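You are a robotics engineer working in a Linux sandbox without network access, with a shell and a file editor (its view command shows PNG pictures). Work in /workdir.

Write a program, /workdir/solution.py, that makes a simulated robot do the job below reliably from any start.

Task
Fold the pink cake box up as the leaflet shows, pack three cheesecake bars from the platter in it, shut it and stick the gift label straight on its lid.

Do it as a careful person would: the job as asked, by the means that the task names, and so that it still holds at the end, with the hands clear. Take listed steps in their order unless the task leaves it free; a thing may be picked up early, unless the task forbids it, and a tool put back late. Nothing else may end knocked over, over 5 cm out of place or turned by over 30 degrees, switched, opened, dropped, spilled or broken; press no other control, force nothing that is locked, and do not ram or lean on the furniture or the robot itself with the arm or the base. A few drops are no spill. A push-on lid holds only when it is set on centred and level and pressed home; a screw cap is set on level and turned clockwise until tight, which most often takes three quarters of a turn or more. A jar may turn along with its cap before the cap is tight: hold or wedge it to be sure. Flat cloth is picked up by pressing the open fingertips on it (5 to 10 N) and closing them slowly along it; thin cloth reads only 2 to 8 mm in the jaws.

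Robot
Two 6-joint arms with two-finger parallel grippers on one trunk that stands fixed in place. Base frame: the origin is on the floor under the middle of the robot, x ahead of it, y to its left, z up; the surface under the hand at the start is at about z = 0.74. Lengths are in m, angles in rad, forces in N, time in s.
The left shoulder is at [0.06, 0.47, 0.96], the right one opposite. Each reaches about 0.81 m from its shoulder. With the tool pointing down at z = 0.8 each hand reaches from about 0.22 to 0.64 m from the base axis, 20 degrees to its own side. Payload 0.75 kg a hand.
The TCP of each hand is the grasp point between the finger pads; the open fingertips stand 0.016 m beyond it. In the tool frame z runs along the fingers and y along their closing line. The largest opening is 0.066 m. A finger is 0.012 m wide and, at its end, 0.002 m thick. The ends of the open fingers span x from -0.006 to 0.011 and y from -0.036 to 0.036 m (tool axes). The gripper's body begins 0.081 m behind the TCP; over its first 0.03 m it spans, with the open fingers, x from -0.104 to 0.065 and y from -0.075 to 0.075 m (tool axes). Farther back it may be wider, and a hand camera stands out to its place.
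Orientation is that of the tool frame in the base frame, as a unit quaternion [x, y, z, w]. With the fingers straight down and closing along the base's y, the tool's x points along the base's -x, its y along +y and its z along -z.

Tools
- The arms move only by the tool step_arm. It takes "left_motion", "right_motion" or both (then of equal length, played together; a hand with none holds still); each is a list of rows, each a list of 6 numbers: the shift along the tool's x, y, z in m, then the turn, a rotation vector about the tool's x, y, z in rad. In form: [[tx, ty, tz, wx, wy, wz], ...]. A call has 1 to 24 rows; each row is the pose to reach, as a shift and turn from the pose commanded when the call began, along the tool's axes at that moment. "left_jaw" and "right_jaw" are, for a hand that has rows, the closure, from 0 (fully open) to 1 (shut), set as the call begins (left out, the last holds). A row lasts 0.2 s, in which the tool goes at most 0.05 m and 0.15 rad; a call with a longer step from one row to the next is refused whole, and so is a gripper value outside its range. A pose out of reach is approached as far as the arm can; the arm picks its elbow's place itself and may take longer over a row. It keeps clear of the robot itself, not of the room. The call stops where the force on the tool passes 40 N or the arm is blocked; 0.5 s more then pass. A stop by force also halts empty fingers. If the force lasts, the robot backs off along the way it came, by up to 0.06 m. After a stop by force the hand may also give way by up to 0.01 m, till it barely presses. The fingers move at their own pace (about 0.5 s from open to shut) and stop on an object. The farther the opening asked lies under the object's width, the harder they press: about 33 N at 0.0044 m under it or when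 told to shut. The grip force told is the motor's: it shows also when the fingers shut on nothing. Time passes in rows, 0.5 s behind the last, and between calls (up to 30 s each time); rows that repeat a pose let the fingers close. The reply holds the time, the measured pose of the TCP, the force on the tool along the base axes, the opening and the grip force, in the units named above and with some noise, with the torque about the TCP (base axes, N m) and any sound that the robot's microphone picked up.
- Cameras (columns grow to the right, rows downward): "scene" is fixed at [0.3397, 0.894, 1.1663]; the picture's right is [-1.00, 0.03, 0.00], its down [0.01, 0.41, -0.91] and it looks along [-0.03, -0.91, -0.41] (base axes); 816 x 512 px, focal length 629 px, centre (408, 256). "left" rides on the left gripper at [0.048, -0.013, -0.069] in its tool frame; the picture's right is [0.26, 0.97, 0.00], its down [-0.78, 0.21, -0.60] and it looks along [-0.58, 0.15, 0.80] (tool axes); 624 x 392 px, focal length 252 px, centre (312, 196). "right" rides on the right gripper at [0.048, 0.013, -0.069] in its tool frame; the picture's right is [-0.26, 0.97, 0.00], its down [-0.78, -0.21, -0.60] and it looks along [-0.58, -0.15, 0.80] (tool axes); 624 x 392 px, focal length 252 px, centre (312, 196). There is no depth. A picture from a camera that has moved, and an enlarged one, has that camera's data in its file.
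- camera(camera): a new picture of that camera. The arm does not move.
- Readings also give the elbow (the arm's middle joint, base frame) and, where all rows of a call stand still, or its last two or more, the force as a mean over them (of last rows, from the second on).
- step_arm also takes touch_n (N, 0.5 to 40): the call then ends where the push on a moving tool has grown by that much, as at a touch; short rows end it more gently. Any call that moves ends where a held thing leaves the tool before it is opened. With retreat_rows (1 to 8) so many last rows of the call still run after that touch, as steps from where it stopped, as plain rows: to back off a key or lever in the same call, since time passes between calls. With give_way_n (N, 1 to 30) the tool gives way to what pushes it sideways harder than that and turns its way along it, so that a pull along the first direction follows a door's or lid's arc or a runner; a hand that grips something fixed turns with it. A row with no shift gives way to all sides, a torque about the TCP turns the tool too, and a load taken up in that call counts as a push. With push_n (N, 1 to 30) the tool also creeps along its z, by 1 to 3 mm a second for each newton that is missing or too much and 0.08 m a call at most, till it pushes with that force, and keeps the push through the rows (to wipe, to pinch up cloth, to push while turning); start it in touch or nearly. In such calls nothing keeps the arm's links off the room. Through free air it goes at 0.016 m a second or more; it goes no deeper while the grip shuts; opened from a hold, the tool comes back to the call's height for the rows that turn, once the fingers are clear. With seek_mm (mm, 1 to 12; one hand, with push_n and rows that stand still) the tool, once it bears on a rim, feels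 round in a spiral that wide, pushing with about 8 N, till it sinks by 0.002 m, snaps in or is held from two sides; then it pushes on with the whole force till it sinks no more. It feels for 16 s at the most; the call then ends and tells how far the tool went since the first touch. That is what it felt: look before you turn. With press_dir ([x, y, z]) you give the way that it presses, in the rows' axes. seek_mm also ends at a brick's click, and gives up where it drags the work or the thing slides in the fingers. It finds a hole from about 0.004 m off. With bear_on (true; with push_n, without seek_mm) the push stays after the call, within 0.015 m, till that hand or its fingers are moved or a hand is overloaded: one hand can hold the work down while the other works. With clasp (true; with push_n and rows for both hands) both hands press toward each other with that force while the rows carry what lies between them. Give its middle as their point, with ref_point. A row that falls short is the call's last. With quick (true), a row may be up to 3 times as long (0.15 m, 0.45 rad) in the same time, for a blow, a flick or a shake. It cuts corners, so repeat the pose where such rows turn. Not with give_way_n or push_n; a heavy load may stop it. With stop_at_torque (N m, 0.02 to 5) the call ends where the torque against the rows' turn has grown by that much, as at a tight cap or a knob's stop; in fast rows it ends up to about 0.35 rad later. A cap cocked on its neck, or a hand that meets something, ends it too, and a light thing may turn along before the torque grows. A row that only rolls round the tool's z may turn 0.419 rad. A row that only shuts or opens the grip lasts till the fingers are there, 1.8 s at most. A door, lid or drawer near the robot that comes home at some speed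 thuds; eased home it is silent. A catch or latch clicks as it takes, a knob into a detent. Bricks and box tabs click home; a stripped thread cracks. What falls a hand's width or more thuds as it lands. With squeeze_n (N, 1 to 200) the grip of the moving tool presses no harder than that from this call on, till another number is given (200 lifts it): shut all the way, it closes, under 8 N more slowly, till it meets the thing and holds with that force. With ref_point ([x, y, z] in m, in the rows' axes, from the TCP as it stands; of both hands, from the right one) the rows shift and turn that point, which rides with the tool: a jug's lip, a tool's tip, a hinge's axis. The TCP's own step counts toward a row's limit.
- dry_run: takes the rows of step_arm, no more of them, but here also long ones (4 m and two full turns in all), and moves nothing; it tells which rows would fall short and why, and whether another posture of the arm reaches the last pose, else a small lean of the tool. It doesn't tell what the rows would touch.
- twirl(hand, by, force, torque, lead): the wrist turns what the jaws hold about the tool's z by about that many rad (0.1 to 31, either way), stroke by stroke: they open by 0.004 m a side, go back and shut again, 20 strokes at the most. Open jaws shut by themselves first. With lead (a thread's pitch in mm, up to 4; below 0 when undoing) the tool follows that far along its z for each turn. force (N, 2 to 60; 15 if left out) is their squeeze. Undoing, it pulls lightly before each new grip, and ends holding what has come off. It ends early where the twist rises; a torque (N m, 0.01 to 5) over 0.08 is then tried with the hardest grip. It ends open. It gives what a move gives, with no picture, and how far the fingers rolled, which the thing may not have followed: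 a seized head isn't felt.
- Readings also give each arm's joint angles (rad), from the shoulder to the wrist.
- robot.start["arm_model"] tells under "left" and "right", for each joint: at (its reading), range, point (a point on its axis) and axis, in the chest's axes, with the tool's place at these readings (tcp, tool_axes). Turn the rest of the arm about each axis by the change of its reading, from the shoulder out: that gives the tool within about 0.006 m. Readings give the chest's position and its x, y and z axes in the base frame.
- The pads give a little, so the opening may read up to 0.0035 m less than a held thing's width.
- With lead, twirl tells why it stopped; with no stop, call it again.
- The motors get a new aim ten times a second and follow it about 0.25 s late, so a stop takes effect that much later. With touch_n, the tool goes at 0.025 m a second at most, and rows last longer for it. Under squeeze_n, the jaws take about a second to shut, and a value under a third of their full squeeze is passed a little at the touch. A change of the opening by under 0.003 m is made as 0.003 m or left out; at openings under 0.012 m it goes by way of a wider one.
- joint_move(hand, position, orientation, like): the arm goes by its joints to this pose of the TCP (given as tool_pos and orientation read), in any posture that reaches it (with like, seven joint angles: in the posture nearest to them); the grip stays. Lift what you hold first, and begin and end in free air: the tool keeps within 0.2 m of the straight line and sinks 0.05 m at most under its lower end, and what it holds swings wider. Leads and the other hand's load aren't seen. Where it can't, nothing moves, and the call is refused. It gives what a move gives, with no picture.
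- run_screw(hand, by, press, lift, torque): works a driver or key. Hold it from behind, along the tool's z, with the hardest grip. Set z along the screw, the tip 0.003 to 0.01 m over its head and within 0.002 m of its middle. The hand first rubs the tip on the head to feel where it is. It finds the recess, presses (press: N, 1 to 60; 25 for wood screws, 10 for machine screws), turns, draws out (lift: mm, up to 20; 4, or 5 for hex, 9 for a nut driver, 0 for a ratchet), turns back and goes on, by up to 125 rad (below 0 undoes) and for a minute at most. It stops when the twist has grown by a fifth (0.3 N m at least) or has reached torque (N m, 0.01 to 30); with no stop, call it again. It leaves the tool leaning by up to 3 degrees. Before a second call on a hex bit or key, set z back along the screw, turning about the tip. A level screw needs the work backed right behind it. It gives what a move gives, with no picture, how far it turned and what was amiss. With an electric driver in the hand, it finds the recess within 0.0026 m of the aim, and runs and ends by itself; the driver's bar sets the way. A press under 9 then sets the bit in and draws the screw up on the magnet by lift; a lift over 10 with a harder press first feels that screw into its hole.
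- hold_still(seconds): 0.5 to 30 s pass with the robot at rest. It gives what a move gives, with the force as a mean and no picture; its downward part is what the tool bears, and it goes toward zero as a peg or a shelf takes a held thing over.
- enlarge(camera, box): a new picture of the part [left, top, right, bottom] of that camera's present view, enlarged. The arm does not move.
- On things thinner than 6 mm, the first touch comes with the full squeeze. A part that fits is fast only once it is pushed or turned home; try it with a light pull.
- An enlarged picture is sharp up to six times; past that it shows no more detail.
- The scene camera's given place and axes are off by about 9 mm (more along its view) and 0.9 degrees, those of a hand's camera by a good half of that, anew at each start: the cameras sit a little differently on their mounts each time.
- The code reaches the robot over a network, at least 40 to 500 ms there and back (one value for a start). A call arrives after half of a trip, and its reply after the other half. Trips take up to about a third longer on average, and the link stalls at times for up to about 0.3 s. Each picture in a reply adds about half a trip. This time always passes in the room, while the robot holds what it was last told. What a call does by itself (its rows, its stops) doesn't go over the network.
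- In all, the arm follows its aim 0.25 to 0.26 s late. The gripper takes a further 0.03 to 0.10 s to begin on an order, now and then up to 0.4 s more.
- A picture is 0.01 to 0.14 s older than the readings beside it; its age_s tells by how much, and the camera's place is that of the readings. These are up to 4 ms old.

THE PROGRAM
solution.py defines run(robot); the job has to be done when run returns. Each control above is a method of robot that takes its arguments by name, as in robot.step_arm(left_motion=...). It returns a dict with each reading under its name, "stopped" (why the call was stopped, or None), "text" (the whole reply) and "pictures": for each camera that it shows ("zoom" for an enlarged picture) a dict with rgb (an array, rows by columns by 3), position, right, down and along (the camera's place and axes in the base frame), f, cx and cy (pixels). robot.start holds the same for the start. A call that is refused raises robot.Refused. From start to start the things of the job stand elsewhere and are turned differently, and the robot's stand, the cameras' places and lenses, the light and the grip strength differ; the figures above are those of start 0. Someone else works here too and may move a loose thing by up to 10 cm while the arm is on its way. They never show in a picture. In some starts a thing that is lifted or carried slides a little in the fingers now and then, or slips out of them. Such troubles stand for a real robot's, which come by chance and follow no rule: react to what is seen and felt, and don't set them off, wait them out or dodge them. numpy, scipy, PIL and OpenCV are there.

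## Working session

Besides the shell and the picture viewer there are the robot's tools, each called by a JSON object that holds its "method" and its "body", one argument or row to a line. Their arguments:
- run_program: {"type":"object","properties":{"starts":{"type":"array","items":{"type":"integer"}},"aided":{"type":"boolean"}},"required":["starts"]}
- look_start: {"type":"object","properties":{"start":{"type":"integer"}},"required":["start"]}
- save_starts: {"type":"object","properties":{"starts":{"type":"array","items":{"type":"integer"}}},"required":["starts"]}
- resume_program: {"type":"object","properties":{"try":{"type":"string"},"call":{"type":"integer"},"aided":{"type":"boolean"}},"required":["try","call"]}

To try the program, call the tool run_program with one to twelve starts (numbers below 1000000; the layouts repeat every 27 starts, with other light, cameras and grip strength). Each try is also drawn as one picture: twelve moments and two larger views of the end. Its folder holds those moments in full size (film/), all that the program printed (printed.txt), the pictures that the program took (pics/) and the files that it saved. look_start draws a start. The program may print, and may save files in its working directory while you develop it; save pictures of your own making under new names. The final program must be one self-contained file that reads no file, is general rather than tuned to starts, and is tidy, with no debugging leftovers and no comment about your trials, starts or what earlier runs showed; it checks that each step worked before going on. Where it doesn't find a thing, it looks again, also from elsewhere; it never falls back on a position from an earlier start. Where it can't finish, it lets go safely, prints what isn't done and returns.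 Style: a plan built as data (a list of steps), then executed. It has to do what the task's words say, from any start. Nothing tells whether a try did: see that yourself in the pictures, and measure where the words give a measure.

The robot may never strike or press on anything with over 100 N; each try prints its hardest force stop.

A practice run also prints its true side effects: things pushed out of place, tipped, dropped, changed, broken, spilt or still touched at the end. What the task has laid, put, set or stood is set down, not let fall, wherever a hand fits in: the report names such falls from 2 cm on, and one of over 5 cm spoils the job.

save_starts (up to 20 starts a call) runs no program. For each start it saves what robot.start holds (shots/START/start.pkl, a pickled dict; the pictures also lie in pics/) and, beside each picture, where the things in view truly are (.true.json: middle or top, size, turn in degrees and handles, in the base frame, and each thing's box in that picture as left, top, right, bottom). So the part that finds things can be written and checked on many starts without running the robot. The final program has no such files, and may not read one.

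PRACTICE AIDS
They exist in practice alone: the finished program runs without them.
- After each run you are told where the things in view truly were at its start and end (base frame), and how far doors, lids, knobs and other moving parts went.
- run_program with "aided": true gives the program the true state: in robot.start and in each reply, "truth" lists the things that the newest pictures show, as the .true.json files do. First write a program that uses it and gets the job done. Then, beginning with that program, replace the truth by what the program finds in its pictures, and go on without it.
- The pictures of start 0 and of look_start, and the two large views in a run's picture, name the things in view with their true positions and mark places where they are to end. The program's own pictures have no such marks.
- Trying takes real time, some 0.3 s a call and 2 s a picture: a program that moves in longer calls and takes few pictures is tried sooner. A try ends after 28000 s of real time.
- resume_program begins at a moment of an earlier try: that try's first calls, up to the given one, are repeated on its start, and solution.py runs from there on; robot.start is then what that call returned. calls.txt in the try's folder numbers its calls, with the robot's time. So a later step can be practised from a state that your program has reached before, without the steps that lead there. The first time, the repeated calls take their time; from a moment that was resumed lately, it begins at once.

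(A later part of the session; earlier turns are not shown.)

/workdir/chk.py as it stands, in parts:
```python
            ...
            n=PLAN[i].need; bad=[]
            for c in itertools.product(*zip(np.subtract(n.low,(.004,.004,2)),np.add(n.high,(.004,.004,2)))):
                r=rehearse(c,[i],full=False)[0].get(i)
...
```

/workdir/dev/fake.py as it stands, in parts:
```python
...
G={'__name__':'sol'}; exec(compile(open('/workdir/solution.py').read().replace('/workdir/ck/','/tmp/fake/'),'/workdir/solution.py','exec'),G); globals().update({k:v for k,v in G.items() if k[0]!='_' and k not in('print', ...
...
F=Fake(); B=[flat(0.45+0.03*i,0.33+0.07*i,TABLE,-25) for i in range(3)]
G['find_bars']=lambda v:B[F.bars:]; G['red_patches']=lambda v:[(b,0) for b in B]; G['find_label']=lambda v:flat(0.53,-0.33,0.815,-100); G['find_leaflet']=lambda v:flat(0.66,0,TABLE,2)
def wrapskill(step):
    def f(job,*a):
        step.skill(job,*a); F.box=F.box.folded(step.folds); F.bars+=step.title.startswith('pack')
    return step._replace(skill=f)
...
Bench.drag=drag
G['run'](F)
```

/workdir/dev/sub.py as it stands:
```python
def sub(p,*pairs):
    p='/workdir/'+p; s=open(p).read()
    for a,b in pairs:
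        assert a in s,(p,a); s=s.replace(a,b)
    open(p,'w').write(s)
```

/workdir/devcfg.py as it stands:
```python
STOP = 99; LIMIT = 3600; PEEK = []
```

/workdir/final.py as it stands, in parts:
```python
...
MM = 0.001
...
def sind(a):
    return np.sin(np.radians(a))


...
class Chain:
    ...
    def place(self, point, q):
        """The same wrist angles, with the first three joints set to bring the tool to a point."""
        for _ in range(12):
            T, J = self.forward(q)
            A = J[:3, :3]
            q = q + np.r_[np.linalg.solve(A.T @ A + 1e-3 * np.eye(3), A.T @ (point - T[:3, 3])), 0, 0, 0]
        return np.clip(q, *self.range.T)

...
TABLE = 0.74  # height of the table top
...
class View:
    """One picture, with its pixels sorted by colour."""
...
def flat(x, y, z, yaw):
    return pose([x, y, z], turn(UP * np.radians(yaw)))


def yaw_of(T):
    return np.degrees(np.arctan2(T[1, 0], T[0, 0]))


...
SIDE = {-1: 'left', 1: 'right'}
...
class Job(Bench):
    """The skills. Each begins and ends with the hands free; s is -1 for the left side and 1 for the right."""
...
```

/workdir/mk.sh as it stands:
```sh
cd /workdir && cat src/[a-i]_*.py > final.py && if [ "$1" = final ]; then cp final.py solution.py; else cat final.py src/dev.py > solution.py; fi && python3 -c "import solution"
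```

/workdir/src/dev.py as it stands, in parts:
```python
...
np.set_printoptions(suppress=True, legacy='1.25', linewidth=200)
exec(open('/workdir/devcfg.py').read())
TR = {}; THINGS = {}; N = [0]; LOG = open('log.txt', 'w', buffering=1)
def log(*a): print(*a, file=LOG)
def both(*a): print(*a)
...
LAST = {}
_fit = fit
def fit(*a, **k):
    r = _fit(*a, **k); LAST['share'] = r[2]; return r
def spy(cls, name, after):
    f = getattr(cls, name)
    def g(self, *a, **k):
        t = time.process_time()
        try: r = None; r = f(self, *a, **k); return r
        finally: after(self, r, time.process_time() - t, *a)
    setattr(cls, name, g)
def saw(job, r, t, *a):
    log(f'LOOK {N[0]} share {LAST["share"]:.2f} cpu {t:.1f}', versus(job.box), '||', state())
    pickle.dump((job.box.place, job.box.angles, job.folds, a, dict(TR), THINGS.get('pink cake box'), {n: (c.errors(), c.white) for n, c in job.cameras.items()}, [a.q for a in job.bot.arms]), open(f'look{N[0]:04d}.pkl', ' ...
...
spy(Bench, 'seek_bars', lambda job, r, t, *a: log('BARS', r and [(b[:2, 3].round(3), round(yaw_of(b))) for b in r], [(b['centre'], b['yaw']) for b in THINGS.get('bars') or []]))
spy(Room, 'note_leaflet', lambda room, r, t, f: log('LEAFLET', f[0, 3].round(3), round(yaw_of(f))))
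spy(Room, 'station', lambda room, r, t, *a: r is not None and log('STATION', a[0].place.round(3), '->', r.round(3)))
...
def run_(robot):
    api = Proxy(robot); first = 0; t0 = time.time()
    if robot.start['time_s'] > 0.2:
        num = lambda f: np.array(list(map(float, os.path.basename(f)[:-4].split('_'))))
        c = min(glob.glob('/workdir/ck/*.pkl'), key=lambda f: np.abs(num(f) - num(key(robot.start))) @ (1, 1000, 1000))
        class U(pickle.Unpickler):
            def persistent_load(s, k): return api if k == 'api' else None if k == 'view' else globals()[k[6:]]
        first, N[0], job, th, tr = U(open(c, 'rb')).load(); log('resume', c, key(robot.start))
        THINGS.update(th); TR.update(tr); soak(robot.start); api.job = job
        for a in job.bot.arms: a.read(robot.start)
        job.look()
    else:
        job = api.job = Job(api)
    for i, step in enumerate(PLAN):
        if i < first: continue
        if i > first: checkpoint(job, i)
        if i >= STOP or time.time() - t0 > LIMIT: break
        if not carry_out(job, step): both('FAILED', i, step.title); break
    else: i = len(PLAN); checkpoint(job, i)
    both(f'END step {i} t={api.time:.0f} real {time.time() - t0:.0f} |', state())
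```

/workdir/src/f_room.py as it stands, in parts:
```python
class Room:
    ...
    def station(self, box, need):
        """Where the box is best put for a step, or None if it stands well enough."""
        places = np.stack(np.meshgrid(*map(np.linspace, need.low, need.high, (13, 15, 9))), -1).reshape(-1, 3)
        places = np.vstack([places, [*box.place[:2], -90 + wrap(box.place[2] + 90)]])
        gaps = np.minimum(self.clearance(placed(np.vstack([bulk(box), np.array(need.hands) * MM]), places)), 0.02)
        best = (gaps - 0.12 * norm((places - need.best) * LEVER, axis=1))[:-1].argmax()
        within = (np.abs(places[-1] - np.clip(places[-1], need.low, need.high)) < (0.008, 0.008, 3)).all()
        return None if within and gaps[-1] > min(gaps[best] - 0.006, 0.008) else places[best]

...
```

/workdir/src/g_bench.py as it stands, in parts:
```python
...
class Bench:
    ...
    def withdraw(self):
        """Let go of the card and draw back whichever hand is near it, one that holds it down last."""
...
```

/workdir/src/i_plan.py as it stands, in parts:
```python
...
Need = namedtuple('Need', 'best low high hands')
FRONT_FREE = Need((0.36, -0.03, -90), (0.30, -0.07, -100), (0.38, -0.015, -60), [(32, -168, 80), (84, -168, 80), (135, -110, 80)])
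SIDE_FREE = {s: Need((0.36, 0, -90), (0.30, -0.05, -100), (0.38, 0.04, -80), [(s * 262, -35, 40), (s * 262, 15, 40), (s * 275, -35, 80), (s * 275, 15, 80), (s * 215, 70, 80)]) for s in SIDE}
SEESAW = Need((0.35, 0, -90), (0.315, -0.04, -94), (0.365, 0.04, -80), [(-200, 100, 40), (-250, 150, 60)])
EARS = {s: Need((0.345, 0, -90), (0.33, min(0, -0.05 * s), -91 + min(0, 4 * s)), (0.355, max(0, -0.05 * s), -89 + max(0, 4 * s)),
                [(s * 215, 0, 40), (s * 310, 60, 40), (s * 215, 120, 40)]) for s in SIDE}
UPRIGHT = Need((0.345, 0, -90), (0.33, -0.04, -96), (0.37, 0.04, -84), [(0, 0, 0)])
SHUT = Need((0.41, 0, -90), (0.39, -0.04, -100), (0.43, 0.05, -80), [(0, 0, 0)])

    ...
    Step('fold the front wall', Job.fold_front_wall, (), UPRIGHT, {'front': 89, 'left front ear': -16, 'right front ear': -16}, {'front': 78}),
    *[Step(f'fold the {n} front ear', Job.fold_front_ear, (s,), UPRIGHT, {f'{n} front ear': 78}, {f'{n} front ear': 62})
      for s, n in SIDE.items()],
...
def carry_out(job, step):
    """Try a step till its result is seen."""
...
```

```bash
cd /workdir && cat > /tmp/e.py <<'EOF'
import sys; sys.path.insert(0,'/workdir/dev')
from sub import sub
sub('src/dev.py',
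("""_fit = fit
def fit(*a, **k):
    r = _fit(*a, **k); LAST['share'] = r[2]; return r
""","""_measure = measure
def measure(*a, **k):
    r = _measure(*a, **k); LAST.setdefault('m', []).append('%.0f/%.2f' % (r[0], r[2])); return r
"""),
("""share {LAST["share"]:.2f} cpu""","""{" ".join(LAST.pop("m", []))} cpu"""),
("""spy(Room, 'note_leaflet'""","""def overlid(job, r, t, *a):
    l = THINGS.get('gift label', {}); b = THINGS.get('pink cake box', {})
    log('OVERLID', r is not None and (r[:3, 3].round(4), round(yaw_of(r), 1)), [l.get(k) for k in ('centre', 'yaw', 'tilt')], 'box', job.box.place.round(4), b.get('centre'), b.get('yaw'))
spy(Job, 'label_over_lid', overlid)
spy(Job, 'find_again', lambda job, r, t, *a: log('AGAIN', r is not None and (r[:3, 3].round(4), round(yaw_of(r), 1)), a[2][:3, 3].round(4), round(yaw_of(a[2]), 1)))
spy(Bench, 'note_height', lambda job, r, t, *a: log('LIFT', a[0].name, round(a[0].lift / MM, 1)))
spy(Room, 'note_leaflet'"""),
("""        if not carry_out(job, step): both('FAILED', i, step.title); break
""","""        try: carry_out(job, step)
        except (Trouble, robot.Refused) as e: both('FAILED', i, step.title, e); job.withdraw(); break
"""),
)
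sub('src/i_plan.py',
("(0.30, -0.07, -100), (0.38, -0.015, -60)","(0.315, -0.07, -96), (0.37, -0.015, -66)"),
("(0.30, -0.05, -100), (0.38, 0.04, -80), [(s * 262","(0.315, -0.05, -96), (0.38, 0.04, -84), [(s * 262"),
("(0.315, -0.04, -94), (0.365, 0.04, -80)","(0.325, -0.04, -92), (0.365, 0.04, -80)"),
("Need((0.345, 0, -90), (0.33, min(0, -0.05 * s), -91 + min(0, 4 * s)), (0.355, max(0, -0.05 * s), -89 + max(0, 4 * s)),","Need((0.348, 0, -90), (0.34, min(0, -0.05 * s), -90 + min(0, 4 * s)), (0.356, max(0, -0.05 * s), -90 + max(0, 4 * s)),"),
("UPRIGHT = Need((0.345, 0, -90), (0.33, -0.04, -96), (0.37, 0.04, -84)","UPRIGHT = Need((0.348, 0, -90), (0.336, -0.03, -92), (0.364, 0.03, -88)"),
("SHUT = Need((0.41, 0, -90), (0.39, -0.04, -100), (0.43, 0.05, -80)","SHUT = Need((0.41, 0.02, -90), (0.39, 0.005, -97), (0.43, 0.05, -83)"),
)
sub('chk.py',("(.004,.004,2)),np.add(n.high,(.004,.004,2))","(.007,.007,2.5)),np.add(n.high,(.007,.007,2.5))"))
sub('dev/fake.py',("G['find_label']=lambda v:flat(0.53,-0.33,0.815,-100)","G['find_label']=lambda v:[flat(0.53,-0.33,0.815,-100)]; Job.find_again=lambda j,a,p,f,n:f"),
("F.bars+=step.title.startswith('pack')","F.bars+=step.title.startswith('pack'); job.labelled|=step.title.startswith('stick'); job.latched|=set(a) if step.title.startswith('latch') else set()"))
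EOF
python3 /tmp/e.py && sh mk.sh && rm -f log.txt && export OMP_NUM_THREADS=1 && (timeout 500 python3 dev/fake.py 0.36 0.02 -100; grep -v '^  ' /tmp/fake/log.txt | cut -c1-170 | tail -30)
```

```text
fold the back wall: the blank did not rise
fold the back wall: the blank did not rise
fold the back wall: the blank did not rise
fold the back wall: the blank did not rise
FAILED 5 fold the back wall it did not work in 4 tries
END step 5 t=362 real 26 | 
LEAFLET 0.66 2
BARS [(array([0.45, 0.33]), -25), (array([0.48, 0.4 ]), -25), (array([0.51, 0.47]), -25)] []
LABEL (array([ 0.53, -0.33]), -100.0) [None, None]
LOOK 33 6003/1.00 cpu 0.4  | [  0.36    0.02  -99.984] || 
== call 34 t=27 next 1:raise the front wall | 
STATION [  0.36    0.02  -99.984] -> [  0.352  -0.031 -88.5  ]
GRIPS [[-195.0, -30.0], [195.0, 30.0]] 8 of 8
LIFT left 0.0
LIFT right 0.0
LOOK 59 6272/1.00 cpu 0.6  | [  0.351  -0.031 -88.439] || 
LOOK 78 6102/1.00 6100/1.00 cpu 1.4 F=26 | [  0.351  -0.031 -88.446] || 
== call 79 t=86 next 2:raise the front wall more | 
LOOK 98 5874/1.00 5874/1.00 cpu 1.3 F=45 | [  0.351  -0.031 -88.445] || 
== call 99 t=107 next 3:raise the left end | 
LOOK 119 5790/1.00 5787/1.00 cpu 1.4 F=45 LI=22 | [  0.351  -0.031 -88.466] || 
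== call 120 t=134 next 4:raise the right end | 
LOOK 140 5657/1.00 5661/1.00 cpu 1.4 F=45 LI=21 RI=21 | [  0.351  -0.031 -88.433] || 
== call 141 t=162 next 5:fold the back wall | 
PRINT fold the back wall: the blank did not rise
LOOK 181 5606/0.93 5661/1.00 cpu 2.2 F=45 LI=21 RI=21 | [  0.351  -0.031 -88.442] || 
PRINT fold the back wall: the blank did not rise
LOOK 221 5606/0.93 5661/1.00 cpu 2.3 F=45 LI=21 RI=21 | [  0.351  -0.031 -88.442] || 
PRINT fold the back wall: the blank did not rise
LOOK 261 5606/0.93 5661/1.00 cpu 2.0 F=45 LI=21 RI=21 | [  0.351  -0.031 -88.442] || 
PRINT fold the back wall: the blank did not rise
LOOK 301 5607/0.93 5661/1.00 cpu 1.5 F=45 LI=21 RI=21 | [  0.351  -0.031 -88.442] || 
PRINT FAILED 5 fold the back wall it did not work in 4 tries
PRINT END step 5 t=362 real 26 | 
```

```bash
cd /workdir && python3 - <<'EOF'
import sys; sys.path.insert(0,'/workdir/dev')
from sub import sub
sub('dev/fake.py',("G['run'](F)","""ss=Job.seesaw
def seesaw(job):
    o=View.overlap; View.overlap=lambda s,p:-abs(p[:,2].max()-TABLE-0.342*sind(27)) if sys._getframe(1).f_code.co_name=='<genexpr>' and 'tilt' in sys._getframe(1).f_locals else o(s,p)
    ss(job); View.overlap=o
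Job.seesaw=seesaw
G['run'](F)"""))
EOF
export OMP_NUM_THREADS=1; (timeout 500 python3 chk.py corners 1 3 4 5 6 7 8 9 10 11 12 13 14 > /tmp/c1.txt &) ; (timeout 500 python3 dev/fake.py 0.36 0.02 -100; grep -v '^  ' /tmp/fake/log.txt | cut -c1-170 | tail -5); python3 chk.py label 0.288 -0.389 -75;  timeout 300 python3 chk.py corners 18 19 20 21 22 23 24; cat /tmp/c1.txt
```

```text
END step 25 t=1632 real 98 | 
OVERLID False [None, None, None] box [  0.4091   0.0202 -89.8677] None None
OVERLID False [None, None, None] box [  0.4091   0.0202 -89.8677] None None
LOOK 1036 589/1.00 cpu 0.7 F=88 B=87 lid=89 T=90 LFE=90 LBE=90 LW=90 LO=88 LT=89 LI=90 RFE=90 RBE=90 RW=90 RO=89 RT=90 RI=90 | [  0.409   0.02  -89.932] || 
== call 1037 t=1632 next 25:end | 
PRINT END step 25 t=1632 real 98 | 
24 stick the label on 81 s 40 calls
     STRETCH right peel_label: bot.settle(right, drawn_back(on_label(label, -33, 0, down),  [ 0.58 -0.93  2.87 -0.24  0.72 -1.11]
     SINGULAR right peel_label: bot.settle(right, on_label(label, -33, 0, down), step=0.01) [ 0.49 -0.34  2.97 -1.54  0.11  0.16]
     STRETCH right peel_label: bot.settle(right, on_label(label, -33, 0, down), step=0.01) [ 0.49 -0.34  2.97 -1.54  0.11  0.16]
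     SINGULAR right peel_label: bot.go(right, *[right.goal] * 4, jaw=0, squeeze_n=200) [ 0.49 -0.34  2.97 -1.54  0.11  0.16]
     STRETCH right peel_label: bot.go(right, *[right.goal] * 4, jaw=0, squeeze_n=200) [ 0.49 -0.34  2.97 -1.54  0.11  0.16]
     SINGULAR right peel_label: bot.go(right, on_label(label, -31, 15, down - 5), on_label(l [ 0.52 -0.45  3.   -1.61  0.15  0.26]
     STRETCH right peel_label: bot.go(right, on_label(label, -31, 15, down - 5), on_label(l [ 0.52 -0.45  3.   -1.61  0.15  0.26]
     STRETCH right peel_label: bot.go(right, on_label(label, -28, 100, down - 15), step=0.0 [ 0.63 -0.9   2.97 -0.69  0.41 -0.66]
     STRETCH right stick_label: bot.go(right, on_label(goal, -25, 100, 25), step=0.02) [ 0.87 -0.79  2.89 -0.96  0.55 -0.23]
18
      fold the tuck
      [0.329, -0.037, -94.5] STRETCH:r
      [0.329, 0.037, -94.5] STRETCH:r
      [0.329, 0.037, -85.5] STRETCH:r
      [0.371, -0.037, -94.5] STRETCH:r
      [0.371, 0.037, -94.5] STRETCH:r
19
      turn the left wing
      [0.329, -0.037, -94.5] STRETCH:l
      [0.329, -0.037, -85.5] STRETCH:l
      [0.329, 0.037, -94.5] STRETCH:l
      [0.329, 0.037, -85.5] STRETCH:l
      [0.371, -0.037, -94.5] STRETCH:l
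      [0.371, -0.037, -85.5] STRETCH:l
      [0.371, 0.037, -85.5] STRETCH:l
20
      turn the right wing
      [0.329, -0.037, -94.5] STRETCH:r
      [0.329, -0.037, -85.5] STRETCH:r
      [0.329, 0.037, -94.5] STRETCH:r
      [0.329, 0.037, -85.5] STRETCH:r
      [0.371, -0.037, -94.5] STRETCH:r
      [0.371, 0.037, -94.5] STRETCH:r
      [0.371, 0.037, -85.5] STRETCH:r
21
      fold the left wing
22
      fold the right wing
23
      shut the lid
      [0.371, 0.037, -85.5] TROUBLE:
24
      stick the label on
      [0.437, -0.002, -99.5] UNREACH:l
      [0.437, -0.002, -80.5] UNREACH:l
1
      raise the front wall
      [0.308, -0.077, -98.5] SLAB:r
      [0.308, -0.008, -98.5] SLAB:r
      [0.377, -0.008, -63.5] UNREACH:r
3
      raise the left end
4
      raise the right end
5
      fold the back wall
      [0.318, -0.047, -94.5] SLAB:r
      [0.318, 0.047, -94.5] SLAB:r
6
      fold the left back ear
      [0.333, -0.007, -87.5] TRUNK:l
      [0.363, -0.007, -87.5] UNREACH:l
7
      fold the right back ear
      [0.333, 0.007, -92.5] TRUNK:r
      [0.363, 0.007, -92.5] UNREACH:r
8
      fold the front wall
9
      fold the left front ear
      [0.329, 0.037, -94.5] UNREACH:l
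      [0.371, -0.037, -94.5] UNREACH:l
      [0.371, 0.037, -94.5] UNREACH:l
10
      fold the right front ear
      [0.329, -0.037, -85.5] UNREACH:r
      [0.371, -0.037, -85.5] UNREACH:r
      [0.371, 0.037, -85.5] UNREACH:r
11
      crease the left wall
12
      latch the left wall
13
      crease the right wall
14
      latch the right wall
```

```bash
cd /workdir && python3 - <<'EOF'
import sys; sys.path.insert(0,'/workdir/dev')
from sub import sub
sub('src/f_room.py',("< (0.008, 0.008, 3)).all()","< (0.007, 0.007, 2)).all()"))
sub('src/i_plan.py',
("SHUT = Need(","FRONT_EARS = {s: UPRIGHT._replace(low=(0.336, -0.03, -91 - s), high=(0.364, 0.03, -89 - s)) for s in SIDE}\nSHUT = Need("),
("Job.fold_front_ear, (s,), UPRIGHT","Job.fold_front_ear, (s,), FRONT_EARS[s]"),
("(0.39, 0.005, -97), (0.43, 0.05, -83)","(0.39, 0.012, -95), (0.42, 0.05, -85)"))
EOF
echo "STOP = 99; LIMIT = 4500; PEEK = ['seesaw']" > devcfg.py; sh mk.sh; rm -f log.txt
```

```text
(no output)
```

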